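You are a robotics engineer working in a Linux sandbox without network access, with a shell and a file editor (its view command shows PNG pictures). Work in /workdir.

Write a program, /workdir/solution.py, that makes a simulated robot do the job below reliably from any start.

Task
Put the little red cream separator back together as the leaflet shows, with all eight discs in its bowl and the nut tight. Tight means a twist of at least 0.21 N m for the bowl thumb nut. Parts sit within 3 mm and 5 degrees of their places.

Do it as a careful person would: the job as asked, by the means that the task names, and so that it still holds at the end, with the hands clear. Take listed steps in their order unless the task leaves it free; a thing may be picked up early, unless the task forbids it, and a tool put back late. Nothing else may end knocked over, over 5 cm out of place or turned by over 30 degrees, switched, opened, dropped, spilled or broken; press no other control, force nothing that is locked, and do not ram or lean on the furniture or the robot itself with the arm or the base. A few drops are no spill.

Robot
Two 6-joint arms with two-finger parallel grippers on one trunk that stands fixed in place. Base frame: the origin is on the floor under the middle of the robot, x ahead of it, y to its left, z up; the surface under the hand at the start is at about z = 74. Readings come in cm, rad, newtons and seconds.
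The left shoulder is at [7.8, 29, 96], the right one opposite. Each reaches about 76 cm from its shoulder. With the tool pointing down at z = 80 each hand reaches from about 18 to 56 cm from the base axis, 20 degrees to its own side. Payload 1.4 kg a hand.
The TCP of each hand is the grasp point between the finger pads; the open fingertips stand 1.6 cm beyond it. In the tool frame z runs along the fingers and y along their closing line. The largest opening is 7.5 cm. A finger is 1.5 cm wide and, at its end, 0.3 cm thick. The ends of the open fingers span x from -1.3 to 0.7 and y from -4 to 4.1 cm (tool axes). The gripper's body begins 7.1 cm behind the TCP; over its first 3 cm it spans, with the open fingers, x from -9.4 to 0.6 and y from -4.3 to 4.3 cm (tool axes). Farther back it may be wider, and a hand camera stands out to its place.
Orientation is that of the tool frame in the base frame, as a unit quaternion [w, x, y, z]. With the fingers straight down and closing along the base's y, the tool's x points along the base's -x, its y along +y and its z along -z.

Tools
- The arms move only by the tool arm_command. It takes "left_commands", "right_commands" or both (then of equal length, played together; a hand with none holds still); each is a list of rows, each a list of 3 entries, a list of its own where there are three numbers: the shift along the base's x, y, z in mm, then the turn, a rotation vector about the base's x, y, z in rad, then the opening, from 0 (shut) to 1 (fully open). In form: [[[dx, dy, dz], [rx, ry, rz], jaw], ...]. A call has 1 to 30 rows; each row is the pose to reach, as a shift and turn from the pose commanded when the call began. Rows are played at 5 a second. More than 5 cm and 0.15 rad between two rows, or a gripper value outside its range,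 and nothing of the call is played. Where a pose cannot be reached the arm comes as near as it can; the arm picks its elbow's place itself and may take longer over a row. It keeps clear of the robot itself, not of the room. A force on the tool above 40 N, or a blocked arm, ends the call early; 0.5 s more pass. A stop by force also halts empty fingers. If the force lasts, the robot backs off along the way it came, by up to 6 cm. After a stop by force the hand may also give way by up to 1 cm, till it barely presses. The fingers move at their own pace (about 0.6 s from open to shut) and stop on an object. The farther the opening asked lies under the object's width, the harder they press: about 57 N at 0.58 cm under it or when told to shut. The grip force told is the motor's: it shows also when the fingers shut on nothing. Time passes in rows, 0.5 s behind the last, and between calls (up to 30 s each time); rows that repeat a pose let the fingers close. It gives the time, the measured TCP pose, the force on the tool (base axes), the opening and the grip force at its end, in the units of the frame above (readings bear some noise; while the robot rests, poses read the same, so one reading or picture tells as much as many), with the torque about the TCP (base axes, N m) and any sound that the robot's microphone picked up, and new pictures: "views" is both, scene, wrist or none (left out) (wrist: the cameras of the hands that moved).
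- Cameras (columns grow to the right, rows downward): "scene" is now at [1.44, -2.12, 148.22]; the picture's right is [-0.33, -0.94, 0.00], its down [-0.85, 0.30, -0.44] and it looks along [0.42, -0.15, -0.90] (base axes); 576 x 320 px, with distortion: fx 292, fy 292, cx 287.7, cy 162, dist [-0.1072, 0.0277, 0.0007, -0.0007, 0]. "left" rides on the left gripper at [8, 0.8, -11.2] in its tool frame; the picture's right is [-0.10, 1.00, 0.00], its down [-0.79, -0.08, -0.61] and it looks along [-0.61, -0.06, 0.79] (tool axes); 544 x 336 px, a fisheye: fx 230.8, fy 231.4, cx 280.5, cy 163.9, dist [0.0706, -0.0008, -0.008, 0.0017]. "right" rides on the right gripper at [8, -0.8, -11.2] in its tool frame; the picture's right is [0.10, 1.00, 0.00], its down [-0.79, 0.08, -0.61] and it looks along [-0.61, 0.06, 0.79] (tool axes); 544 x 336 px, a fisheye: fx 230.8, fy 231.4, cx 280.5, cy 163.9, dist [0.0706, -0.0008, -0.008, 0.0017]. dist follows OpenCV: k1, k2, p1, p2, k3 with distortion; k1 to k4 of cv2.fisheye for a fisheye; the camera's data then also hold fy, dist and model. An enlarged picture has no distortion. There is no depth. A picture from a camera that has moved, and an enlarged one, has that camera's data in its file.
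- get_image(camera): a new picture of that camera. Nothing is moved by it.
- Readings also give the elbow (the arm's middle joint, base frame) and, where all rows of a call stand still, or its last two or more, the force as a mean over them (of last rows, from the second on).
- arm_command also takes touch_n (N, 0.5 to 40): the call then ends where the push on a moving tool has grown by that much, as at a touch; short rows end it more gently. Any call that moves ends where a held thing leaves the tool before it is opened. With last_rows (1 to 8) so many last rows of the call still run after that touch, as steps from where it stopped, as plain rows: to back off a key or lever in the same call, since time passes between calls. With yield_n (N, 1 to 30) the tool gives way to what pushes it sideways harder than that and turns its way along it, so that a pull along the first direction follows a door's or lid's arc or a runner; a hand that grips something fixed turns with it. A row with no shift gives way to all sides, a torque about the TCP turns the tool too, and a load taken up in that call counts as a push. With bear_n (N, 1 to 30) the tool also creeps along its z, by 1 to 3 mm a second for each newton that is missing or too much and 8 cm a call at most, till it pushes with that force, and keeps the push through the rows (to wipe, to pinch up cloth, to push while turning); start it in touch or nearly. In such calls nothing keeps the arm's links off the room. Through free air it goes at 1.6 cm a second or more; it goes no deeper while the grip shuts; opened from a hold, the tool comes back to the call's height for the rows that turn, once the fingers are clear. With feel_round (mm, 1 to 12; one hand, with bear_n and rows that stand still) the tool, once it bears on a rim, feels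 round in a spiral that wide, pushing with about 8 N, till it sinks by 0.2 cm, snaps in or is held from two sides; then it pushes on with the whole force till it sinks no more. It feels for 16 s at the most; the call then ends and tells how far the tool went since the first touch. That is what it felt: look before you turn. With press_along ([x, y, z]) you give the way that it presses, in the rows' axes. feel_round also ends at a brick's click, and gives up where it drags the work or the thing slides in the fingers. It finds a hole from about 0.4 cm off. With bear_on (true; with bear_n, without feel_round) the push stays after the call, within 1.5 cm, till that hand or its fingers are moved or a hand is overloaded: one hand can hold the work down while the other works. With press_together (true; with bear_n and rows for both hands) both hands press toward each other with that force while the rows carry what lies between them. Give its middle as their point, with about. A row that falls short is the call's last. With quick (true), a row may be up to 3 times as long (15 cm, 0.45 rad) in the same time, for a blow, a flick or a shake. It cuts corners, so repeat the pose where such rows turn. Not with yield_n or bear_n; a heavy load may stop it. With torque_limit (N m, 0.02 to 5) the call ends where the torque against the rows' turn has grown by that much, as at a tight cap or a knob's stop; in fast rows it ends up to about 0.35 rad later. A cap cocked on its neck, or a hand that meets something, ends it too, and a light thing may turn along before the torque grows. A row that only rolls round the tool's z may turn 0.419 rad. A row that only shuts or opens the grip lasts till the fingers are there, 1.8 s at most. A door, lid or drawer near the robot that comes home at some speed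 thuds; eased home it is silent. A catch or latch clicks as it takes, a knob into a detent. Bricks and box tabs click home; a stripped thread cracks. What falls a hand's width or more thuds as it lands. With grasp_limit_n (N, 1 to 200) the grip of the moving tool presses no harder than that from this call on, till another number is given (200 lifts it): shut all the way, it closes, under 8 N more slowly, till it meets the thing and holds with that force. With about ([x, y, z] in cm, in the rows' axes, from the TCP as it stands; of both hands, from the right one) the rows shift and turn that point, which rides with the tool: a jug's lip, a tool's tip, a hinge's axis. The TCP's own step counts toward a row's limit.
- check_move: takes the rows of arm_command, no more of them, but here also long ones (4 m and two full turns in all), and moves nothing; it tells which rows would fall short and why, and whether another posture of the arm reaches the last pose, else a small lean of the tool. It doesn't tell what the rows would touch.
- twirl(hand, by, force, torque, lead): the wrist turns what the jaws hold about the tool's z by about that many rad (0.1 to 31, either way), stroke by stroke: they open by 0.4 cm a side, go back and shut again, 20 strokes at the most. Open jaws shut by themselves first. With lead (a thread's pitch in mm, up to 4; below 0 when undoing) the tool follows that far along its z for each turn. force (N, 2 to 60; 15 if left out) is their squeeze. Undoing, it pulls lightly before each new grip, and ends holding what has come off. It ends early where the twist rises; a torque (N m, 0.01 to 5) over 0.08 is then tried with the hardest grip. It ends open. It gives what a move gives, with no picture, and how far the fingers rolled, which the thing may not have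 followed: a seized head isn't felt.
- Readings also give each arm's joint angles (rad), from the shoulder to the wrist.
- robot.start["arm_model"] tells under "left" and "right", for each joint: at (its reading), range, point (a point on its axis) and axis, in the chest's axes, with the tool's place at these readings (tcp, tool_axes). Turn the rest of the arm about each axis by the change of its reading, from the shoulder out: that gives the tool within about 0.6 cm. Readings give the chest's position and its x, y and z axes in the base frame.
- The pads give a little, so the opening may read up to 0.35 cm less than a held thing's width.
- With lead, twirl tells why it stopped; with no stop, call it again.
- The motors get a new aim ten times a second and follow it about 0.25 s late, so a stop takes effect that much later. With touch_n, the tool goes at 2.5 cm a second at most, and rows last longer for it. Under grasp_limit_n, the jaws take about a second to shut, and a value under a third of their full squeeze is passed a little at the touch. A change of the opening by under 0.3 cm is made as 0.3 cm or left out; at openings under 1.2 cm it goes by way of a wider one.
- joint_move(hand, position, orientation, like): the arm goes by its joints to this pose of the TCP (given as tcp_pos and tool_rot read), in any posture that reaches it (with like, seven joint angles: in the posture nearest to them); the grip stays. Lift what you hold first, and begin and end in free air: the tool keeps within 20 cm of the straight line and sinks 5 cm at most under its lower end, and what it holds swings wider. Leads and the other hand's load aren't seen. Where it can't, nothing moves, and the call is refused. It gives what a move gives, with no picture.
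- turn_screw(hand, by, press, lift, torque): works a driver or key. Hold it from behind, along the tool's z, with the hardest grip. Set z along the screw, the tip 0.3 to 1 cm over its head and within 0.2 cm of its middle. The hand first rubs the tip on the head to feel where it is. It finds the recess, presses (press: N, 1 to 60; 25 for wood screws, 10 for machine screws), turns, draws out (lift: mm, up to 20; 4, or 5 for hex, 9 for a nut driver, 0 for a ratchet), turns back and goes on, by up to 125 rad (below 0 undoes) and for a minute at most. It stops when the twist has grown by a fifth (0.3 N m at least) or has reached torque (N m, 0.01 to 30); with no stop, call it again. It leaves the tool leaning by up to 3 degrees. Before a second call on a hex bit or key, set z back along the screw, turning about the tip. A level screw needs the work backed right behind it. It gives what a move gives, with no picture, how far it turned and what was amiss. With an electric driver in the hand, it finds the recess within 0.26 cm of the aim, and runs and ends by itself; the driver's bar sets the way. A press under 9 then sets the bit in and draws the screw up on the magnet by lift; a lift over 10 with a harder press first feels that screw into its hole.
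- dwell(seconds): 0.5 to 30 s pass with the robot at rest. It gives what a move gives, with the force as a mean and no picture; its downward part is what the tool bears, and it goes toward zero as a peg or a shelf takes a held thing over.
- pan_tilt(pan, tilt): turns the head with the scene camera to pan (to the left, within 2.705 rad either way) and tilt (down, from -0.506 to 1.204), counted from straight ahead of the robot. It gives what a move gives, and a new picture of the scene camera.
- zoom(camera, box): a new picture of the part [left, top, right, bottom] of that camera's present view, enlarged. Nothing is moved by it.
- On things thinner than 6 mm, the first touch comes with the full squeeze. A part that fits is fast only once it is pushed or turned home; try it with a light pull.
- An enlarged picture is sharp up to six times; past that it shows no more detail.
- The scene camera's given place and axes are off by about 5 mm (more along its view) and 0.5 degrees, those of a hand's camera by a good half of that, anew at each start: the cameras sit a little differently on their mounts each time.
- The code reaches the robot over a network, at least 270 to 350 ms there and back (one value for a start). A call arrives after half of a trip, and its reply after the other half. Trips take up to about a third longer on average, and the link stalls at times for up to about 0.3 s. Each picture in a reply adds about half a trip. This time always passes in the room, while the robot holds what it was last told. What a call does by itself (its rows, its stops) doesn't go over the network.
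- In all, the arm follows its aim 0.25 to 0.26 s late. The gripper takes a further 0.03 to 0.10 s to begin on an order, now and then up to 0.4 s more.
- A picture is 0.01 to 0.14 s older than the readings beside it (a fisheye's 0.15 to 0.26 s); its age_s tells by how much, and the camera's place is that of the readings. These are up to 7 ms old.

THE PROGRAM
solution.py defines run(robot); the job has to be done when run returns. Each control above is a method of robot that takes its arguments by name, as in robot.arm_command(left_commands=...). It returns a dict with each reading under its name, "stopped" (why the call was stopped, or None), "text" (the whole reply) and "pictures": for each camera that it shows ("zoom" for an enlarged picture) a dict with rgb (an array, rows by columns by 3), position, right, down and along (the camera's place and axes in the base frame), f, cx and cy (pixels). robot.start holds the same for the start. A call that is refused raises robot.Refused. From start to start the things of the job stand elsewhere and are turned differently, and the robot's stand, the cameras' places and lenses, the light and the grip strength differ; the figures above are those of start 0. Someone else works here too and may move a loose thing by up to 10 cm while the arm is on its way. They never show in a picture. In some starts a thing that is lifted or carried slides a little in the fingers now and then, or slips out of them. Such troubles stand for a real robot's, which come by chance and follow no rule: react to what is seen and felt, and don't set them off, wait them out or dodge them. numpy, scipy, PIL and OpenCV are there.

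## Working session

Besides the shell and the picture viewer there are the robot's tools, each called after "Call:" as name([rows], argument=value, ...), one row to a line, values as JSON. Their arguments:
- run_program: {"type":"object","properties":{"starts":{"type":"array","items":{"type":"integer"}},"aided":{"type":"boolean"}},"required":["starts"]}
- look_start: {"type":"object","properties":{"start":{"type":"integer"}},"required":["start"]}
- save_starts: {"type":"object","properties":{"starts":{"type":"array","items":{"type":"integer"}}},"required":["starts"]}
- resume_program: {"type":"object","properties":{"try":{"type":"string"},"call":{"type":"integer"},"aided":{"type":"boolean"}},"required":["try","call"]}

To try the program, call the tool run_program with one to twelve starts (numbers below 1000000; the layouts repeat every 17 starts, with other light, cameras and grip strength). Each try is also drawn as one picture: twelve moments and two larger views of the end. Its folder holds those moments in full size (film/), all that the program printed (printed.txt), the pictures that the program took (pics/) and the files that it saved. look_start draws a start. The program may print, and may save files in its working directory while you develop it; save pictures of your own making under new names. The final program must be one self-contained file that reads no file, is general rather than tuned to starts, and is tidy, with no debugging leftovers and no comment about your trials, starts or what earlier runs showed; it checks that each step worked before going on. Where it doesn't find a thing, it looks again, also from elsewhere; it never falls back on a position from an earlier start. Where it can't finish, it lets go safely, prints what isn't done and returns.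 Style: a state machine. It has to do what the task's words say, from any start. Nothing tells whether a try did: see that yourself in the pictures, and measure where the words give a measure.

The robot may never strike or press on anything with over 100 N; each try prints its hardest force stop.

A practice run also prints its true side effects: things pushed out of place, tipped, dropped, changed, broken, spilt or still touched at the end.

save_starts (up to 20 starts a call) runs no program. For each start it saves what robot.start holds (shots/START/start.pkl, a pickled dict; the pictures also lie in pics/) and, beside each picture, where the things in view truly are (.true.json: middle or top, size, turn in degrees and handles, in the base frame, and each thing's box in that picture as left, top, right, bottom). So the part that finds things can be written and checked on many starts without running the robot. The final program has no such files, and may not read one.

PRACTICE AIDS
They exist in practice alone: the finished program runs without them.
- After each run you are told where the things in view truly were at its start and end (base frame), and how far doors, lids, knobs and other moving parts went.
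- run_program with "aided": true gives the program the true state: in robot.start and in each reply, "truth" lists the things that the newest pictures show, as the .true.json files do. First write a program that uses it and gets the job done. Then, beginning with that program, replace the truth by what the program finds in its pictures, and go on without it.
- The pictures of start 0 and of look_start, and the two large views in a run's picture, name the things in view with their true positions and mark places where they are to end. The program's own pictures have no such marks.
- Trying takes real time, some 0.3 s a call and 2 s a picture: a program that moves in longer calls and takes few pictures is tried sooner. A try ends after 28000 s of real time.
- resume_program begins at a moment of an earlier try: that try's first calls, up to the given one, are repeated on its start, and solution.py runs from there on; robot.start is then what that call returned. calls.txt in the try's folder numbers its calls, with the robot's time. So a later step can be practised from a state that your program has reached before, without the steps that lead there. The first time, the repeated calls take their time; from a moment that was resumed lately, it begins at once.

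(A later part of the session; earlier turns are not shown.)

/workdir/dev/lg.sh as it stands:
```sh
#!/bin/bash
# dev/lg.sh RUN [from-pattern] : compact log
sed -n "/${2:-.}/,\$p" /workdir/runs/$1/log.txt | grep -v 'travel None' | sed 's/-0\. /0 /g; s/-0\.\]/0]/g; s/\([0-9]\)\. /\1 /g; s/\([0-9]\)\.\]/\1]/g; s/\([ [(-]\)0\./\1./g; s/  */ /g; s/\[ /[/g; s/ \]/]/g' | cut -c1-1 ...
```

Call:
run_program(starts=[85,86,88,89,90,92,94,95,97,99,100,101])

```text
start 85: the program ran to its end; ended at 1193 s after 470 calls; force stops 0; side effects: none; picture: runs/036_start85/film.png
truly, at the start (base frame, cm): separator stand middle [41.0, -10.0, 79.4], turned -90.0 degrees; bowl base middle [49.5, 3.0, 80.0], turned -90.0 degrees; bowl ring middle [50.0, 11.5, 76.1], turned -90.0 degrees; cone disc middle [27.0, 3.5, 76.7], turned -90.0 degrees; cone disc middle [27.0, 11.5, 76.7], turned -90.0 degrees; cone disc middle [27.0, 19.5, 76.7], turned -90.0 degrees; cone disc middle [27.0, 27.5, 76.7], turned -90.0 degrees; cone disc middle [34.5, 3.5, 76.7], turned -90.0 degrees; cone disc middle [34.5, 11.5, 76.7], turned -90.0 degrees; cone disc middle [34.5, 19.5, 76.7], turned -90.0 degrees; cone disc middle [34.5, 27.5, 76.7], turned -90.0 degrees; dividing disc middle [42.2, 11.5, 77.2], turned -90.0 degrees; bowl hood middle [48.5, 29.8, 77.9], turned -52.0 degrees; skim milk spout middle [28.5, -28.1, 77.5], turned -90.0 degrees; cream spout middle [40.5, -28.1, 77.0], turned -90.0 degrees; float chamber middle [25.1, -46.7, 77.0], turned -132.0 degrees
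truly, at the end (base frame, cm): separator stand middle [41.1, -10.1, 79.4], turned -90.0 degrees; bowl base middle [41.1, -10.1, 86.2], turned -119.0 degrees; bowl ring middle [41.0, -10.2, 83.9], turned -51.0 degrees; cone disc middle [41.1, -10.2, 85.2], turned -85.0 degrees; cone disc middle [41.1, -10.1, 86.0], turned -76.0 degrees; cone disc middle [41.0, -10.1, 84.8], turned -110.0 degrees; cone disc middle [41.1, -10.2, 85.6], turned -134.0 degrees; cone disc middle [41.0, -10.1, 86.3], turned -129.0 degrees; cone disc middle [41.0, -10.1, 87.1], turned -139.0 degrees; dividing disc middle [41.0, -10.1, 88.4], turned -130.0 degrees; bowl hood middle [41.1, -10.2, 87.1], turned -101.0 degrees; skim milk spout middle [39.6, -7.4, 85.8], turned 120.0 degrees; cream spout middle [39.5, -12.6, 89.8], turned -121.0 degrees; float chamber middle [41.1, -9.9, 93.3], turned -40.0 degrees; float middle [41.1, -9.6, 93.3], turned 85.0 degrees; milk tank middle [41.1, -9.9, 99.1], turned 78.0 degrees
done | step 19 setbacks 1 real 4836 s

start 86: the program ran to its end; ended at 1602 s after 627 calls; force stops 0; side effects: none; picture: runs/036_start86/film.png
truly, at the start (base frame, cm): separator stand middle [49.7, -0.8, 79.4], turned -89.0 degrees; bowl base middle [57.9, 12.4, 80.0], turned -89.0 degrees; bowl ring middle [58.3, 20.9, 76.1], turned -89.0 degrees; cone disc middle [35.4, 12.5, 76.7], turned -89.0 degrees; cone disc middle [35.3, 20.5, 76.7], turned -89.0 degrees; cone disc middle [35.1, 28.5, 76.7], turned -89.0 degrees; cone disc middle [35.0, 36.5, 76.7], turned -89.0 degrees; cone disc middle [42.9, 12.6, 76.7], turned -89.0 degrees; cone disc middle [42.8, 20.6, 76.7], turned -89.0 degrees; cone disc middle [42.6, 28.6, 76.7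], turned -89.0 degrees; cone disc middle [42.5, 36.6, 76.7], turned -89.0 degrees; dividing disc middle [50.5, 20.8, 77.2], turned -89.0 degrees; bowl hood middle [58.5, 33.4, 77.9], turned -79.0 degrees; skim milk spout middle [37.5, -19.0, 77.5], turned -89.0 degrees; cream spout middle [49.5, -18.8, 77.0], turned -89.0 degrees; float chamber middle [34.0, -43.7, 77.0], turned 33.0 degrees
truly, at the end (base frame, cm): separator stand middle [49.7, -0.7, 79.4], turned -89.0 degrees; bowl base middle [49.8, -0.8, 86.2], turned 148.0 degrees; bowl ring middle [49.8, -0.8, 83.9], turned -129.0 degrees; cone disc middle [49.8, -0.7, 85.2], turned 151.0 degrees; cone disc middle [49.8, -0.8, 86.0], turned 149.0 degrees; cone disc middle [49.8, -0.8, 86.7], turned 127.0 degrees; cone disc middle [49.8, -0.8, 87.5], turned 118.0 degrees; cone disc middle [49.8, -0.8, 84.8], turned 143.0 degrees; cone disc middle [49.8, -0.7, 85.6], turned 150.0 degrees; cone disc middle [49.8, -0.8, 86.3], turned 128.0 degrees; cone disc middle [49.8, -0.8, 87.1], turned 114.0 degrees; dividing disc middle [49.8, -0.8, 88.4], turned 150.0 degrees; bowl hood middle [49.8, -0.7, 87.1], turned -118.0 degrees; skim milk spout middle [48.2, 1.9, 85.8], turned 122.0 degrees; cream spout middle [48.4, -3.3, 89.8], turned -120.0 degrees; float chamber middle [49.9, -0.5, 93.3], turned 109.0 degrees
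done | step 19 setbacks 4 real 7471 s

start 88: the program ran to its end; ended at 1724 s after 558 calls; force stops 0; side effects: none; picture: runs/036_start88/film.png
truly, at the start (base frame, cm): separator stand middle [40.0, -17.5, 79.4], turned -89.0 degrees; bowl base middle [48.3, -4.3, 80.0], turned -89.0 degrees; bowl ring middle [48.7, 4.2, 76.1], turned -89.0 degrees; cone disc middle [25.8, -4.2, 76.7], turned -89.0 degrees; cone disc middle [25.7, 3.8, 76.7], turned -89.0 degrees; cone disc middle [25.6, 11.8, 76.7], turned -89.0 degrees; cone disc middle [25.5, 19.8, 76.7], turned -89.0 degrees; cone disc middle [33.3, -4.1, 76.7], turned -89.0 degrees; cone disc middle [33.2, 3.9, 76.7], turned -89.0 degrees; cone disc middle [33.1, 11.9, 76.7], turned -89.0 degrees; cone disc middle [33.0, 19.9, 76.7], turned -89.0 degrees; dividing disc middle [40.9, 4.1, 77.2], turned -89.0 degrees; bowl hood middle [54.4, 20.7, 77.8], turned -180.0 degrees; skim milk spout middle [27.7, -35.7, 77.5], turned -89.0 degrees; cream spout middle [39.7, -35.5, 77.0], turned -89.0 degrees; float chamber middle [27.5, -56.8, 77.0], turned -104.0 degrees
truly, at the end (base frame, cm): separator stand middle [40.1, -17.5, 79.4], turned -89.0 degrees; bowl base middle [40.1, -17.6, 86.2], turned -115.0 degrees; bowl ring middle [40.1, -17.6, 83.9], turned -167.0 degrees; cone disc middle [40.1, -17.6, 85.2], turned -144.0 degrees; cone disc middle [40.1, -17.6, 86.0], turned -147.0 degrees; cone disc middle [40.1, -17.6, 87.5], turned -107.0 degrees; cone disc middle [40.1, -17.6, 84.8], turned -124.0 degrees; cone disc middle [40.1, -17.6, 85.6], turned -122.0 degrees; cone disc middle [40.1, -17.6, 86.3], turned -121.0 degrees; cone disc middle [40.1, -17.6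, 86.7], turned -153.0 degrees; dividing disc middle [40.1, -17.6, 88.4], turned -122.0 degrees; bowl hood middle [40.1, -17.6, 87.1], turned 126.0 degrees; skim milk spout middle [38.5, -15.0, 85.8], turned 123.0 degrees; cream spout middle [38.7, -20.2, 89.8], turned -119.0 degrees; float chamber middle [40.2, -17.6, 93.3], turned -43.0 degrees; float middle [40.2, -17.6, 93.3], turned -68.0 degrees
done | step 19 setbacks 10 real 6040 s

start 89: the program ran to its end; ended at 1283 s after 505 calls; force stops 0; side effects: none; picture: runs/036_start89/film.png
truly, at the start (base frame, cm): separator stand middle [46.0, -10.0, 79.4], turned -90.0 degrees; bowl base middle [54.5, 3.0, 80.0], turned -90.0 degrees; bowl ring middle [55.0, 11.5, 76.1], turned -90.0 degrees; cone disc middle [32.0, 3.5, 76.7], turned -90.0 degrees; cone disc middle [32.0, 11.5, 76.7], turned -90.0 degrees; cone disc middle [32.0, 19.5, 76.7], turned -90.0 degrees; cone disc middle [32.0, 27.5, 76.7], turned -90.0 degrees; cone disc middle [39.5, 3.5, 76.7], turned -90.0 degrees; cone disc middle [39.5, 11.5, 76.7], turned -90.0 degrees; cone disc middle [39.5, 19.5, 76.7], turned -90.0 degrees; cone disc middle [39.5, 27.5, 76.7], turned -90.0 degrees; dividing disc middle [47.2, 11.5, 77.2], turned -90.0 degrees; bowl hood middle [50.8, 30.3, 77.9], turned -15.0 degrees; skim milk spout middle [33.5, -28.1, 77.5], turned -90.0 degrees; cream spout middle [45.5, -28.1, 77.0], turned -90.0 degrees; float chamber middle [31.8, -47.6, 77.0], turned -5.0 degrees
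truly, at the end (base frame, cm): separator stand middle [46.1, -10.1, 79.4], turned -90.0 degrees; bowl base middle [46.1, -10.1, 86.2], turned -124.0 degrees; bowl ring middle [46.1, -10.1, 83.9], turned -56.0 degrees; cone disc middle [46.1, -10.2, 85.2], turned -125.0 degrees; cone disc middle [46.1, -10.2, 86.0], turned -135.0 degrees; cone disc middle [46.1, -10.2, 86.8], turned -131.0 degrees; cone disc middle [46.1, -10.2, 84.8], turned -127.0 degrees; cone disc middle [46.1, -10.1, 85.6], turned -132.0 degrees; cone disc middle [46.1, -10.2, 86.4], turned -134.0 degrees; cone disc middle [46.1, -10.2, 87.2], turned -133.0 degrees; dividing disc middle [46.1, -10.2, 88.5], turned -126.0 degrees; bowl hood middle [46.2, -10.2, 87.1], turned -64.0 degrees; skim milk spout middle [44.5, -7.4, 85.8], turned 121.0 degrees; cream spout middle [44.6, -12.6, 89.8], turned -120.0 degrees; float chamber middle [46.2, -9.9, 93.3], turned 44.0 degrees; float middle [46.3, -9.7, 93.3], turned -71.0 degrees
done | step 19 setbacks 1 real 4991 s

start 90: the program ran to its end; ended at 1327 s after 538 calls; force stops 0; side effects: none; picture: runs/036_start90/film.png
truly, at the start (base frame, cm): separator stand middle [44.8, -10.3, 79.4], turned -90.0 degrees; bowl base middle [45.5, 3.0, 79.8], turned -168.0 degrees; bowl ring middle [53.6, 11.3, 76.1], turned -90.0 degrees; cone disc middle [30.7, 3.1, 76.7], turned -90.0 degrees; cone disc middle [30.6, 11.1, 76.7], turned -90.0 degrees; cone disc middle [30.6, 19.1, 76.7], turned -90.0 degrees; cone disc middle [30.5, 27.1, 76.7], turned -90.0 degrees; cone disc middle [38.2, 3.1, 76.7], turned -90.0 degrees; cone disc middle [38.1, 11.1, 76.7], turned -90.0 degrees; cone disc middle [38.1, 19.1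, 76.7], turned -90.0 degrees; cone disc middle [38.0, 27.1, 76.7], turned -90.0 degrees; dividing disc middle [45.8, 11.2, 77.2], turned -90.0 degrees; bowl hood middle [53.8, 23.1, 77.9], turned -77.0 degrees; skim milk spout middle [32.4, -28.4, 77.5], turned -90.0 degrees; cream spout middle [44.4, -28.4, 77.0], turned -90.0 degrees; float chamber middle [29.9, -53.4, 77.0], turned -113.0 degrees
truly, at the end (base frame, cm): separator stand middle [44.8, -10.4, 79.4], turned -90.0 degrees; bowl base middle [44.8, -10.4, 86.2], turned 155.0 degrees; bowl ring middle [44.8, -10.4, 83.9], turned -72.0 degrees; cone disc middle [44.9, -10.4, 85.2], turned -132.0 degrees; cone disc middle [44.9, -10.4, 86.0], turned -157.0 degrees; cone disc middle [44.8, -10.4, 86.7], turned -149.0 degrees; cone disc middle [44.8, -10.4, 87.5], turned -116.0 degrees; cone disc middle [44.9, -10.4, 84.8], turned -130.0 degrees; cone disc middle [44.9, -10.4, 85.6], turned -135.0 degrees; cone disc middle [44.9, -10.4, 86.3], turned -154.0 degrees; cone disc middle [44.9, -10.4, 87.1], turned -157.0 degrees; dividing disc middle [44.8, -10.4, 88.4], turned -130.0 degrees; bowl hood middle [44.9, -10.5, 87.1], turned -124.0 degrees; skim milk spout middle [43.2, -7.7, 85.8], turned 121.0 degrees; cream spout middle [43.3, -12.8, 89.8], turned -120.0 degrees; float chamber middle [44.8, -10.1, 93.3], turned -44.0 degrees
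done | step 19 setbacks 2 real 5753 s

start 92: the program ran to its end; ended at 1290 s after 535 calls; force stops 0; side effects: none; picture: runs/036_start92/film.png
truly, at the start (base frame, cm): separator stand middle [46.0, -20.0, 79.4], turned -90.0 degrees; bowl base middle [57.4, -7.0, 79.8], turned -94.0 degrees; bowl ring middle [55.0, 1.5, 76.1], turned -90.0 degrees; cone disc middle [32.0, -6.5, 76.7], turned -90.0 degrees; cone disc middle [32.0, 1.5, 76.7], turned -90.0 degrees; cone disc middle [32.0, 9.5, 76.7], turned -90.0 degrees; cone disc middle [32.0, 17.5, 76.7], turned -90.0 degrees; cone disc middle [39.5, -6.5, 76.7], turned -90.0 degrees; cone disc middle [39.5, 1.5, 76.7], turned -90.0 degrees; cone disc middle [39.5, 9.5, 76.7], turned -90.0 degrees; cone disc middle [39.5, 17.5, 76.7], turned -90.0 degrees; dividing disc middle [47.2, 1.5, 77.2], turned -90.0 degrees; bowl hood middle [56.5, 12.2, 77.9], turned 117.0 degrees; skim milk spout middle [33.5, -38.1, 77.5], turned -90.0 degrees; cream spout middle [45.5, -38.1, 77.0], turned -90.0 degrees; float chamber middle [32.0, -65.7, 77.0], turned 152.0 degrees
truly, at the end (base frame, cm): separator stand middle [46.0, -20.1, 79.4], turned -90.0 degrees; bowl base middle [46.1, -20.1, 86.2], turned -103.0 degrees; bowl ring middle [46.1, -20.1, 83.9], turned -148.0 degrees; cone disc middle [46.1, -20.1, 85.2], turned -135.0 degrees; cone disc middle [46.1, -20.1, 86.0], turned -142.0 degrees; cone disc middle [46.1, -20.1, 86.7], turned -152.0 degrees; cone disc middle [46.1, -20.1, 87.5], turned -155.0 degrees; cone disc middle [46.1, -20.1, 84.8], turned -93.0 degrees; cone disc middle [46.1, -20.1, 85.6], turned -131.0 degrees; cone disc middle [46.1, -20.1,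 86.3], turned -133.0 degrees; cone disc middle [46.1, -20.1, 87.1], turned -151.0 degrees; dividing disc middle [46.1, -20.1, 88.4], turned -132.0 degrees; bowl hood middle [46.1, -20.2, 87.1], turned 61.0 degrees; skim milk spout middle [44.6, -17.4, 85.8], turned 121.0 degrees; cream spout middle [44.6, -22.6, 89.8], turned -120.0 degrees; float chamber middle [46.2, -19.8, 93.3], turned -136.0 degrees
done | step 19 setbacks 1 real 5330 s

start 94: the program ran to its end; ended at 1237 s after 505 calls; force stops 0; side effects: none; picture: runs/036_start94/film.png
truly, at the start (base frame, cm): separator stand middle [41.0, -20.0, 79.4], turned -90.0 degrees; bowl base middle [49.5, -7.0, 80.0], turned -90.0 degrees; bowl ring middle [50.0, 1.5, 76.1], turned -90.0 degrees; cone disc middle [27.0, -6.5, 76.7], turned -90.0 degrees; cone disc middle [27.0, 1.5, 76.7], turned -90.0 degrees; cone disc middle [27.0, 9.5, 76.7], turned -90.0 degrees; cone disc middle [27.0, 17.5, 76.7], turned -90.0 degrees; cone disc middle [34.5, -6.5, 76.7], turned -90.0 degrees; cone disc middle [34.5, 1.5, 76.7], turned -90.0 degrees; cone disc middle [34.5, 9.5, 76.7], turned -90.0 degrees; cone disc middle [34.5, 17.5, 76.7], turned -90.0 degrees; dividing disc middle [42.2, 1.5, 77.2], turned -90.0 degrees; bowl hood middle [49.8, 15.4, 77.9], turned 11.0 degrees; skim milk spout middle [28.5, -38.0, 77.5], turned -90.0 degrees; cream spout middle [40.5, -38.0, 77.0], turned -90.0 degrees; float chamber middle [28.1, -66.4, 76.8], turned -1.0 degrees
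truly, at the end (base frame, cm): separator stand middle [41.1, -20.0, 79.4], turned -90.0 degrees; bowl base middle [41.1, -20.1, 86.2], turned -135.0 degrees; bowl ring middle [41.0, -20.1, 83.9], turned 170.0 degrees; bowl hood middle [41.1, -20.2, 87.1], turned -26.0 degrees; skim milk spout middle [39.4, -17.4, 85.8], turned 122.0 degrees; cream spout middle [39.6, -22.5, 89.8], turned -120.0 degrees; float chamber middle [41.1, -19.7, 93.3], turned 80.0 degrees; milk tank middle [41.1, -19.7, 99.1], turned 48.0 degrees; tank stopper middle [40.8, -19.8, 100.8], turned -61.0 degrees; bowl thumb nut middle [41.1, -20.1, 90.7], turned 95.0 degrees
done | step 19 setbacks 2 real 5457 s

start 95: the program ran to its end; ended at 1157 s after 462 calls; force stops 0; side effects: none; picture: runs/036_start95/film.png
truly, at the start (base frame, cm): separator stand middle [41.0, -15.0, 79.4], turned -90.0 degrees; bowl base middle [49.5, -2.0, 80.0], turned -90.0 degrees; bowl ring middle [50.0, 6.5, 76.1], turned -90.0 degrees; cone disc middle [27.0, -1.5, 76.7], turned -90.0 degrees; cone disc middle [27.0, 6.5, 76.7], turned -90.0 degrees; cone disc middle [27.0, 14.5, 76.7], turned -90.0 degrees; cone disc middle [27.0, 22.5, 76.7], turned -90.0 degrees; cone disc middle [34.5, -1.5, 76.7], turned -90.0 degrees; cone disc middle [34.5, 6.5, 76.7], turned -90.0 degrees; cone disc middle [34.5, 14.5, 76.7], turned -90.0 degrees; cone disc middle [34.5, 22.5, 76.7], turned -90.0 degrees; dividing disc middle [42.2, 6.5, 77.2], turned -90.0 degrees; bowl hood middle [47.1, 15.8, 77.9], turned -11.0 degrees; skim milk spout middle [28.5, -33.1, 77.5], turned -90.0 degrees; cream spout middle [40.5, -33.1, 77.0], turned -90.0 degrees; float chamber middle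 [29.6, -61.4, 76.8], turned -59.0 degrees
truly, at the end (base frame, cm): separator stand middle [41.1, -15.1, 79.4], turned -90.0 degrees; bowl base middle [41.1, -15.1, 86.2], turned -118.0 degrees; bowl ring middle [41.0, -15.1, 83.9], turned -175.0 degrees; bowl hood middle [41.1, -15.2, 87.1], turned -54.0 degrees; skim milk spout middle [39.6, -12.4, 85.8], turned 121.0 degrees; cream spout middle [39.7, -17.6, 89.8], turned -120.0 degrees; float chamber middle [41.2, -14.9, 93.3], turned 28.0 degrees; milk tank middle [41.2, -14.9, 99.1], turned -36.0 degrees; tank stopper middle [41.0, -15.0, 100.8], turned -52.0 degrees; bowl thumb nut middle [41.1, -15.1, 90.7], turned 113.0 degrees
done | step 19 setbacks 0 real 4716 s

start 97: the program ran to its end; ended at 1165 s after 486 calls; force stops 0; side effects: none; picture: runs/036_start97/film.png
truly, at the start (base frame, cm): separator stand middle [41.0, -10.0, 79.4], turned -90.0 degrees; bowl base middle [49.5, 3.0, 80.0], turned -90.0 degrees; bowl ring middle [50.0, 11.5, 76.1], turned -90.0 degrees; cone disc middle [27.0, 3.5, 76.7], turned -90.0 degrees; cone disc middle [27.0, 11.5, 76.7], turned -90.0 degrees; cone disc middle [27.0, 19.5, 76.7], turned -90.0 degrees; cone disc middle [27.0, 27.5, 76.7], turned -90.0 degrees; cone disc middle [34.5, 3.5, 76.7], turned -90.0 degrees; cone disc middle [34.5, 11.5, 76.7], turned -90.0 degrees; cone disc middle [34.5, 19.5, 76.7], turned -90.0 degrees; cone disc middle [34.5, 27.5, 76.7], turned -90.0 degrees; dividing disc middle [42.2, 11.5, 77.2], turned -90.0 degrees; bowl hood middle [54.3, 22.7, 77.9], turned 176.0 degrees; skim milk spout middle [27.6, -27.4, 77.5], turned -81.0 degrees; cream spout middle [40.5, -28.1, 77.0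], turned -90.0 degrees; float chamber middle [27.2, -51.8, 77.0], turned 129.0 degrees
truly, at the end (base frame, cm): separator stand middle [41.1, -10.1, 79.4], turned -90.0 degrees; bowl base middle [41.1, -10.2, 86.2], turned -124.0 degrees; bowl ring middle [41.0, -10.2, 83.9], turned -57.0 degrees; cone disc middle [41.1, -10.2, 85.2], turned -141.0 degrees; cone disc middle [41.1, -10.2, 86.0], turned -139.0 degrees; cone disc middle [41.1, -10.2, 86.7], turned -127.0 degrees; cone disc middle [41.1, -10.2, 84.8], turned -141.0 degrees; cone disc middle [41.1, -10.2, 85.6], turned -124.0 degrees; cone disc middle [41.1, -10.2, 86.3], turned -129.0 degrees; cone disc middle [41.1, -10.2, 87.1], turned -144.0 degrees; dividing disc middle [41.1, -10.2, 88.4], turned -121.0 degrees; bowl hood middle [41.1, -10.2, 87.1], turned 141.0 degrees; skim milk spout middle [39.6, -7.4, 85.8], turned 121.0 degrees; cream spout middle [39.6, -12.6, 89.8], turned -120.0 degrees; float chamber middle [41.1, -9.9, 93.3], turned -169.0 degrees; milk tank middle [41.0, -9.9, 99.1], turned -118.0 degrees
done | step 19 setbacks 2 real 4728 s

start 99: the program ran to its end; ended at 1462 s after 558 calls; force stops 0; side effects: none; picture: runs/036_start99/film.png
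truly, at the start (base frame, cm): separator stand middle [51.0, -15.0, 79.4], turned -90.0 degrees; bowl base middle [52.7, -1.4, 79.8], turned 90.0 degrees; bowl ring middle [60.0, 6.5, 76.1], turned -90.0 degrees; cone disc middle [37.0, -1.5, 76.7], turned -90.0 degrees; cone disc middle [37.0, 6.5, 76.7], turned -90.0 degrees; cone disc middle [37.0, 14.5, 76.7], turned -90.0 degrees; cone disc middle [37.0, 22.5, 76.7], turned -90.0 degrees; cone disc middle [44.5, -1.5, 76.7], turned -90.0 degrees; cone disc middle [44.5, 6.5, 76.7], turned -90.0 degrees; cone disc middle [44.5, 14.5, 76.7], turned -90.0 degrees; cone disc middle [44.5, 22.5, 76.7], turned -90.0 degrees; dividing disc middle [52.2, 6.5, 77.2], turned -90.0 degrees; bowl hood middle [56.2, 14.6, 77.9], turned 85.0 degrees; skim milk spout middle [38.5, -33.0, 77.5], turned -90.0 degrees; cream spout middle [50.5, -33.0, 77.0], turned -90.0 degrees; float chamber middle [38.4, -57.7, 77.0], turned 91.0 degrees
truly, at the end (base frame, cm): separator stand middle [51.1, -15.1, 79.4], turned -90.0 degrees; bowl base middle [51.1, -15.1, 86.2], turned 9.0 degrees; bowl ring middle [51.0, -15.1, 83.9], turned -126.0 degrees; cone disc middle [51.0, -15.1, 85.2], turned 177.0 degrees; cone disc middle [51.1, -15.1, 86.0], turned 166.0 degrees; cone disc middle [51.1, -15.1, 86.7], turned 165.0 degrees; cone disc middle [51.1, -15.1, 87.5], turned 153.0 degrees; cone disc middle [51.0, -15.1, 84.8], turned -180.0 degrees; cone disc middle [51.0, -15.1, 85.6], turned 180.0 degrees; cone disc middle [51.1, -15.1, 86.3], turned 167.0 degrees; cone disc middle [51.0, -15.1, 87.1], turned 170.0 degrees; dividing disc middle [51.1, -15.1, 88.4], turned -176.0 degrees; bowl hood middle [51.1, -15.2, 87.1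], turned 5.0 degrees; skim milk spout middle [49.5, -12.4, 85.8], turned 121.0 degrees; cream spout middle [49.6, -17.5, 89.8], turned -121.0 degrees; float chamber middle [51.2, -14.7, 93.3], turned 151.0 degrees
done | step 19 setbacks 0 real 6244 s

start 100: the program ran to its end; ended at 1236 s after 498 calls; force stops 0; side effects: none; picture: runs/036_start100/film.png
truly, at the start (base frame, cm): separator stand middle [45.9, -21.4, 79.4], turned -90.0 degrees; bowl base middle [57.5, -11.9, 79.8], turned 178.0 degrees; bowl ring middle [55.0, 0.1, 76.1], turned -90.0 degrees; cone disc middle [32.0, -7.9, 76.7], turned -90.0 degrees; cone disc middle [32.0, 0.1, 76.7], turned -90.0 degrees; cone disc middle [32.0, 8.1, 76.7], turned -90.0 degrees; cone disc middle [32.0, 16.1, 76.7], turned -90.0 degrees; cone disc middle [39.5, -7.9, 76.7], turned -90.0 degrees; cone disc middle [39.5, 0.1, 76.7], turned -90.0 degrees; cone disc middle [39.5, 8.1, 76.7], turned -90.0 degrees; cone disc middle [39.5, 16.1, 76.7], turned -90.0 degrees; dividing disc middle [47.2, 0.1, 77.2], turned -90.0 degrees; bowl hood middle [55.5, 12.6, 77.9], turned 96.0 degrees; skim milk spout middle [33.4, -39.5, 77.5], turned -90.0 degrees; cream spout middle [45.4, -39.5, 77.0], turned -90.0 degrees; float chamber middle [29.4, -58.9, 77.0], turned 159.0 degrees
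truly, at the end (base frame, cm): separator stand middle [45.9, -21.4, 79.4], turned -90.0 degrees; bowl base middle [46.0, -21.5, 86.2], turned 159.0 degrees; bowl ring middle [46.0, -21.5, 83.9], turned -157.0 degrees; cone disc middle [45.9, -21.5, 85.2], turned -134.0 degrees; cone disc middle [45.9, -21.5, 86.0], turned -140.0 degrees; cone disc middle [45.9, -21.4, 86.7], turned -156.0 degrees; cone disc middle [45.9, -21.4, 87.5], turned -156.0 degrees; cone disc middle [45.9, -21.5, 84.8], turned -112.0 degrees; cone disc middle [45.9, -21.5, 85.6], turned -118.0 degrees; cone disc middle [45.9, -21.5, 86.3], turned -144.0 degrees; cone disc middle [45.9, -21.4, 87.1], turned -143.0 degrees; dividing disc middle [45.9, -21.5, 88.4], turned -129.0 degrees; bowl hood middle [46.0, -21.5, 87.1], turned 26.0 degrees; skim milk spout middle [44.4, -18.7, 85.8], turned 120.0 degrees; cream spout middle [44.3, -24.0, 89.8], turned -121.0 degrees; float chamber middle [45.9, -21.3, 93.3], turned -146.0 degrees
done | step 19 setbacks 1 real 4801 s

start 101: the program ran to its end; ended at 1630 s after 643 calls; force stops 0; side effects: none; picture: runs/036_start101/film.png
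truly, at the start (base frame, cm): separator stand middle [51.0, -5.0, 79.4], turned -90.0 degrees; bowl base middle [55.2, 7.8, 79.8], turned -126.0 degrees; bowl ring middle [60.0, 16.5, 76.1], turned -90.0 degrees; cone disc middle [37.0, 8.5, 76.7], turned -90.0 degrees; cone disc middle [37.0, 16.5, 76.7], turned -90.0 degrees; cone disc middle [37.0, 24.5, 76.7], turned -90.0 degrees; cone disc middle [37.0, 32.5, 76.7], turned -90.0 degrees; cone disc middle [44.5, 8.5, 76.7], turned -90.0 degrees; cone disc middle [44.5, 16.5, 76.7], turned -90.0 degrees; cone disc middle [44.5, 24.5, 76.7], turned -90.0 degrees; cone disc middle [44.5, 32.5, 76.7], turned -90.0 degrees; dividing disc middle [52.2, 16.5, 77.2], turned -90.0 degrees; bowl hood middle [65.9, 28.6, 77.8], turned -150.0 degrees; skim milk spout middle [38.5, -23.1, 77.5], turned -90.0 degrees; cream spout middle [50.5, -23.1, 77.0], turned -90.0 degrees; float chamber middle [36.2, -42.8, 77.0], turned -25.0 degrees
truly, at the end (base frame, cm): separator stand middle [51.1, -5.1, 79.4], turned -90.0 degrees; bowl base middle [51.1, -5.1, 86.2], turned 87.0 degrees; bowl ring middle [51.0, -5.1, 83.9], turned -170.0 degrees; cone disc middle [51.1, -5.1, 85.2], turned 124.0 degrees; cone disc middle [51.1, -5.1, 86.0], turned 105.0 degrees; cone disc middle [51.1, -5.1, 86.7], turned 112.0 degrees; cone disc middle [51.1, -5.1, 87.5], turned 97.0 degrees; cone disc middle [51.1, -5.1, 84.8], turned 128.0 degrees; cone disc middle [51.1, -5.1, 85.6], turned 123.0 degrees; cone disc middle [51.1, -5.1, 86.3], turned 115.0 degrees; cone disc middle [51.1, -5.1, 87.1], turned 78.0 degrees; dividing disc middle [51.1, -5.1, 88.4], turned 121.0 degrees; bowl hood middle [51.1, -5.1, 87.1], turned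 140.0 degrees; skim milk spout middle [49.5, -2.4, 85.8], turned 121.0 degrees; cream spout middle [49.6, -7.7, 89.8], turned -120.0 degrees; float chamber middle [51.2, -5.1, 93.3], turned 31.0 degrees
done | step 19 setbacks 3 real 6846 s
```

```bash
cd /workdir
for r in runs/036_*; do echo "## $(basename $r)"; awk '/^== step/{s=$3" "$4" "$5} /setback|SOUND|STOP|BLOCKED|ROUTE/{ if ($0 !~ /torque/) print "  ",s,"|",$0}' $r/log.txt | sed 's/  */ /g' | cut -c1-170; done
```

```text
## 036_start100
 17 tank right | [459 1141s] setback is not where it was
## 036_start101
 2 cone disc | [69 180s] setback does not go onto its seat
 17 tank right | [588 1494s] setback is not held fit for its seat
 17 tank right | [614 1555s] setback does not go onto its seat
## 036_start85
 12 thumb nut | [235 559s] setback can't be gripped
 16 float right | ROUTE gap -0.2 (ends 2.9 0.4)
 16 float right | ROUTE gap -0.2 (ends 0.3 2.3)
## 036_start86
 12 thumb nut | [248 594s] setback can't be tightened, for the bowl is not seen
 13 skim milk | BLOCKED Blocked() travel lead [0. 0. 0.] [ 0. -0. -0.]right hand out of reach, approached as far as the arm can: row 25 (row 25: joint 4 at its end (1 is 
 13 skim milk | [494 1268s] setback can't be reached
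 13 skim milk | [497 1275s] setback is not where it was
 13 skim milk | BLOCKED Blocked() travel lead [ 0. -0. 0.] [ 0. -0. -0.]right hand out of reach, approached as far as the arm can: row 22 (row 22: joint 4 at its end (1 i
 13 skim milk | [510 1314s] setback can't be reached
## 036_start88
 7 cone disc | [144 349s] setback is not seen on its seat
 7 cone disc | [153 402s] setback is not where it seemed to be
 7 cone disc | [157 427s] setback is not where it seemed to be
 7 cone disc | [161 453s] setback is not where it seemed to be
 7 cone disc | [170 512s] setback is not where it seemed to be
 7 cone disc | [185 584s] setback is not where it seemed to be
 7 cone disc | [195 647s] setback is not where it seemed to be
 7 cone disc | [207 711s] setback is not where it seemed to be
 8 cone disc | [254 863s] setback is not where it seemed to be
 11 bowl hood | [317 1064s] setback does not go onto its seat
## 036_start89
 10 dividing disc | [207 487s] setback does not go onto its seat
## 036_start90
 9 cone disc | [201 461s] setback does not go onto its seat
 10 dividing disc | [225 514s] setback does not go onto its seat
## 036_start92
 16 float right | [476 1143s] setback sits badly in the fingers
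## 036_start94
 5 cone disc | [112 252s] setback does not go onto its seat
 12 thumb nut | [236 526s] setback does not go onto its seat
## 036_start95
## 036_start97
 1 bowl ring | [51 103s] setback does not sit right
 15 float chamber | [414] STOP stopped in row 6 (right hand): the held thing left the tool; the commanded pose is now the measured one
 15 float chamber | [417 1011s] setback keeps slipping out of the fingers
## 036_start99
```

View /workdir/runs/036_start88/film.png

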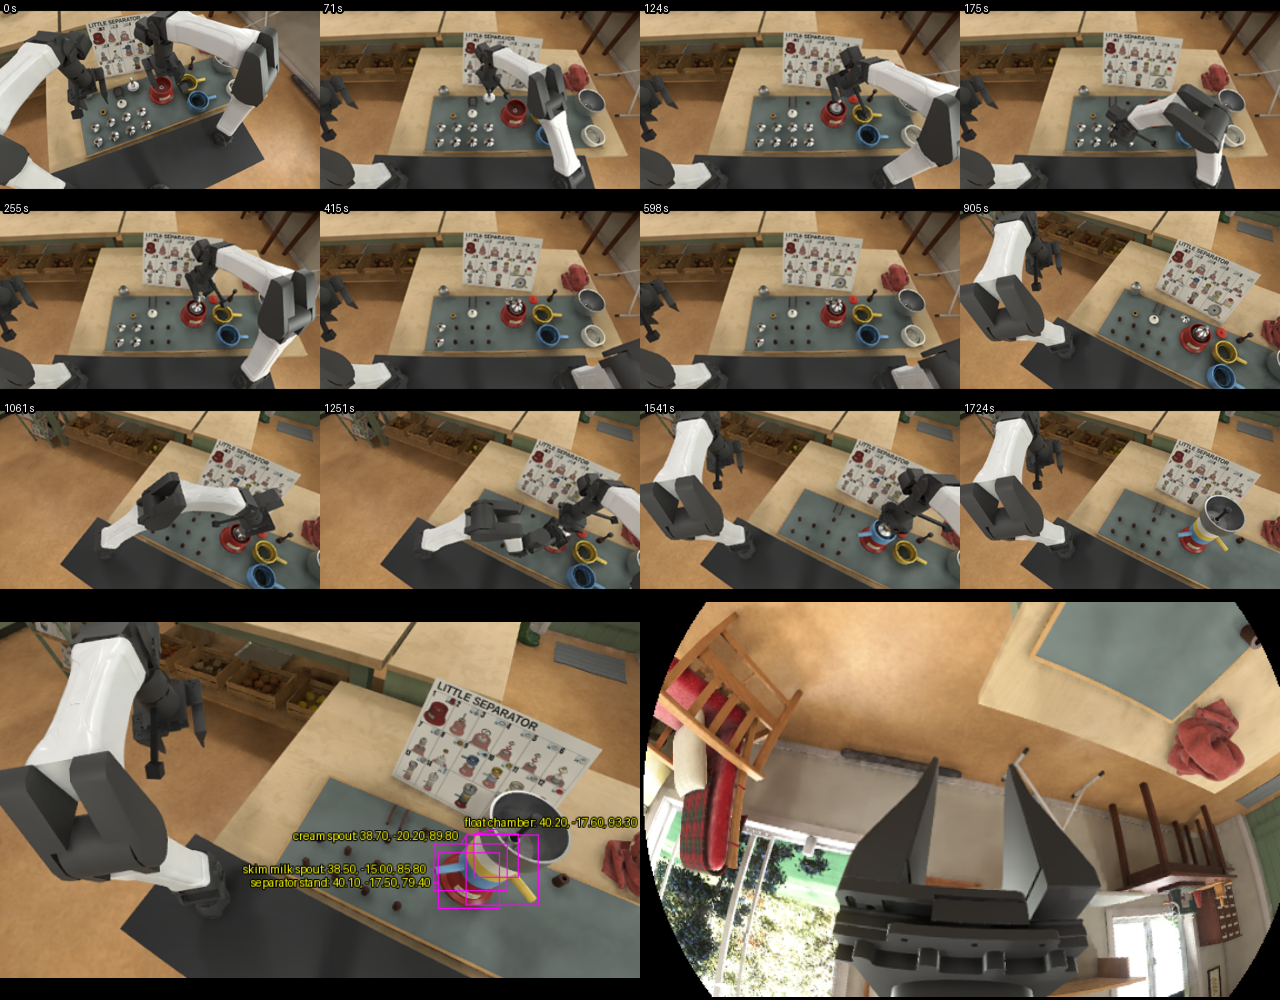

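```bash
cd /workdir; dev/lg.sh 036_start88 '== step 6' | sed -n '1,/== step 9/p' | grep -v 'elsewhere \|room' | cut -c1-150 | head -120
```

```text
== step 6 cone disc right cost .0 tilt 10 at [33.52 11.91 76.1] lean 0
 [110 274s] approach fit(.66/130 [-.04 -.03 0] [0 0 0])
 [112 278s] descend [-.03 -.04 -.04] [-.1 -.1 0] F[-4 -5 2] g0
 [112 278s] at grip [-.03 -.04 -.04] [-.1 -.1 0]
 [113 281s] closed 4.85 F[1 1 1] g9
 [114 283s] lifted 4.85 F[-1 0 -1] g9
 [116 289s] tower fit(.76/366 [.03 .01 -.01] [0 .1 0]) fit(.74/141 [.01 -.01 .01] [0 0 0]) fit(.77/113 [-.02 0 .03] [0 0 0])
 [116 289s] measure fit(.57/144 [.05 .01 .01] [-1.6 4.9 0]) [.07 .02 .01] [-1.6 4.9 0]
 [118 293s] tower fit(.77/350 [-.01 0 -.02] [0 0 0]) fit(.76/130 [0 0 0] [0 -.1 0]) fit(.78/112 [-.02 -.01 .01] [0 .1 0])
 [118 293s] measure fit(.52/143 [-.02 -.01 .01] [-.2 .2 0]) [-.02 -.01 .01] [-.2 .2 0]
 [118 293s] aim .05 .61 [-.01 -.05 0] [0 -.6 0]
 [119 295s] descend 3.70 [0 .02 3.91] [.2 -.3 0] F[0 1 0] g9
 [122 299s] tower fit(.77/351 [.03 -.01 .02] [0 0 0]) fit(.66/192 [.01 -.01 .02] [0 .1 0]) fit(.77/53 [-.01 0 0] [0 0 0])
 [122 299s] verify .78 1 [0 0 .09] [.1 -.2 0]
== step 7 cone disc right cost .0 tilt 10 at [25.98 11.81 76.1] lean 0
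 [125 309s] approach fit(.68/128 [.03 .03 -.01] [0 0 0])
 [127 313s] descend [.02 -.04 .07] [-.1 -.2 -.1] F[0 0 1] g0
 [127 313s] at grip [.02 -.04 .07] [-.1 -.2 -.1]
 [128 315s] closed 4.69 F[1 2 0] g11
 [129 317s] lifted 4.67 F[0 2 -1] g10
 [131 324s] tower fit(.76/366 [.02 .02 -.03] [0 .1 0]) fit(.76/136 [.01 0 0] [0 0 0]) fit(.77/115 [0 0 .01] [-.1 0 0])
 [131 324s] measure fit(.53/135 [.03 0 -.01] [-1.5 7.3 -.1]) [.05 .01 -.02] [-1.5 7.3 -.1]
 [133 328s] tower fit(.78/351 [-.02 .04 0] [-.1 0 0]) fit(.75/128 [-.01 .01 0] [0 -.1 0]) fit(.79/115 [-.01 .01 -.01] [-.1 0 0])
 [133 328s] measure fit(.55/134 [-.03 0 .02] [.2 .6 0]) [-.02 0 .01] [.2 .6 0]
 [136 336s] aim .09 1.27 [.06 -.08 .01] [.3 -.1 0]
 [137 338s] descend 3.31 [.43 .18 3.72] [-.1 -1.1 0] F[0 0 4] g13
 [140 343s] tower fit(.75/347 [.01 -.01 -.01] [0 0 0]) fit(.68/186 [0 0 0] [0 0 0]) fit(.84/56 [-.03 -.02 0] [0 -.1 0])
 [140 343s] verify [0 0 0] [0 0 0]
 [142 345s] tower fit(.73/314 [0 .05 -.02] [0 .1 0]) fit(.67/187 [0 .01 .02] [-.1 .1 0]) fit(.83/58 [-.03 -.01 .01] [0 0 0])
 [142 345s] verify [0 0 0] [0 0 0]
 [144 349s] tower fit(.73/336 [-.11 .02 -.02] [-.1 .2 0]) fit(.64/194 [.04 -.01 .02] [.1 .3 0]) fit(.74/52 [.01 -.01 .01] [.1 0 0])
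 [144 349s] verify [0 0 0] [0 0 0]
 [144 349s] setback is not seen on its seat
-> look_around
 [146 356s] around False [40.27 -17.66 86.51] .63
 [148 367s] near False [40.27 -17.66 86.51] .63
-> look_elsewhere
-> inspect
 [153 402s] inspect False [40.26 -17.69 86.51] .63
 [153 402s] setback is not where it seemed to be
-> look_around
 [155 415s] around True [49.28 -16.28 76.86] 86.34
-> inspect
 [157 427s] inspect False [40.26 -17.69 86.51] .63
 [157 427s] setback is not where it seemed to be
-> look_around
 [159 441s] around True [49.32 -16.32 76.63] 90.08
-> inspect
 [161 453s] inspect False [40.26 -17.69 86.51] .63
 [161 453s] setback is not where it seemed to be
-> look_around
 [163 466s] around False [40.26 -17.69 86.51] .63
 [165 478s] near False [40.26 -17.69 86.51] .63
-> look_elsewhere
-> inspect
 [170 512s] inspect False [40.25 -17.7 86.51] .63
 [170 512s] setback is not where it seemed to be
-> look_around
 [172 524s] around False [40.25 -17.7 86.51] .63
 [175 535s] calibrate left True 1
 [177 540s] calibrate left True 2
 [179 545s] near False [40.25 -17.72 86.51] .63
-> look_elsewhere
-> inspect
 [185 584s] inspect False [40.24 -17.74 86.51] .63
 [185 584s] setback is not where it seemed to be
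-> look_around
 [187 598s] around False [40.24 -17.74 86.51] .63
 [189 610s] near False [40.24 -17.74 86.51] .63
-> look_elsewhere
-> inspect
 [195 647s] inspect False [40.24 -17.74 86.51] .63
 [195 647s] setback is not where it seemed to be
-> look_around
 [197 660s] around False [40.24 -17.74 86.51] .63
 [199 673s] near False [40.24 -17.74 86.51] .63
-> look_elsewhere
-> inspect
 [207 711s] inspect False [40.24 -17.74 86.51] .63
 [207 711s] setback is not where it seemed to be
-> look_around
 [209 724s] around False [40.24 -17.74 86.51] .63
 [211 736s] near False [40.24 -17.74 86.51] .63
-> look_elsewhere
== step 7 cone disc right cost .8 tilt 25 at [33.45 19.88 76.1] lean 0
 [218 780s] approach fit(.66/118 [.04 -.1 0] [0 -.1 0])
 [222 788s] descend [-.05 0 .16] [-.3 .1 0] F[-2 -4 0] g0
 [222 788s] at grip [-.05 0 .16] [-.3 .1 0]
 [223 790s] closed 4.69 F[-2 -4 0] g10
 [224 793s] lifted 4.49 F[-3 -6 -1] g11
 [226 798s] tower fit(.71/280 [0 .02 -.02] [0 0 0]) fit(.71/182 [0 .01 -.01] [-.1 -.1 0]) fit(.76/115 [-.03 -.01 -.01] [0 0 0])
 [226 798s] measure fit(.58/120 [.19 .07 -.1] [-2.2 5 .1]) [.19 .07 -.1] [-2.2 5 .1]
 [228 802s] tower fit(.70/267 [-.01 .04 0] [0 .1 0]) fit(.72/142 [-.01 .01 0] [0 0 0]) fit(.70/115 [-.03 0 -.02] [0 .1 0])
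 [228 802s] measure fit(.57/120 [.06 .03 -.03] [-.1 -.1 0]) [.06 .03 -.03] [-.1 -.1 0]
 [229 806s] aim .11 .20 [.05 0 .06] [0 .2 0]
 [230 808s] descend 3.31 [-.01 -.03 3.43] [-.1 .2 0] F[-4 0 1] g11
 [233 812s] tower fit(.72/261 [0 .01 -.01] [0 .1 0]) fit(.70/188 [.01 .01 -.02] [0 -.1 0]) fit(.77/56 [-.03 -.02 0] [0 0 0])
 [233 812s] verify .72 1 [0 0 .04] [0 .2 0]
== step 8 cone disc right cost .3 tilt 20 at [25.91 19.79 76.1] lean 0
 [236 821s] approach fit(.66/123 [-.08 0 -.03] [0 -.1 0])
 [238 825s] descend [-.04 .03 -.05] [-.2 0 0] F[0 0 1] g0
 [238 825s] at grip [-.04 .03 -.05] [-.2 0 0]
 [239 828s] closed 4.52 F[-1 -2 0] g15
 [240 830s] lifted 4.51 F[2 4 -2] g14
 [242 836s] tower fit(.77/310 [.02 .01 -.02] [0 0 0]) fit(.73/170 [0 0 .01] [0 0 0]) fit(.77/116 [-.02 -.02 .02] [0 -.1 0])
 [242 836s] measure fit(.58/125 [.03 .01 .09] [-.9 1.7 0]) [.04 .01 .08] [-.9 1.7 0]
 [244 839s] tower fit(.76/314 [.01 -.04 -.02] [0 0 0]) fit(.77/131 [0 -.01 -.01] [0 0 0]) fit(.74/115 [-.01 -.01 -.01] [0 0 0])
 [244 839s] measure fit(.58/125 [-.03 -.01 .01] [-.1 .2 0]) [-.02 -.01 .01] [-.1 .2 0]
 [247 847s] aim .10 .27 [.02 -.02 .1] [.2 -.2 0]
 [248 849s] descend 2.92 [.02 .06 2.99] [-.1 .3 0] F[2 1 1] g13
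 [251 853s] tower fit(.75/291 [-.02 .11 -.02] [0 0 0]) fit(.71/184 [0 .02 -.01] [-.1 -.1 0]) fit(.79/53 [-.04 .01 -.01] [0 -.1 0])
 [251 853s] verify .73 1 [0 -.01 .03] [0 .2 0]
-> inspect
 [254 863s] inspect False [40.25 -17.74 87.24] .27
 [254 863s] setback is not where it seemed to be
-> look_around
 [257 875s] around False [40.25 -17.74 87.24] .27
 [259 884s] near False [40.25 -17.74 87.24] .27
-> look_elsewhere
-> inspect
```

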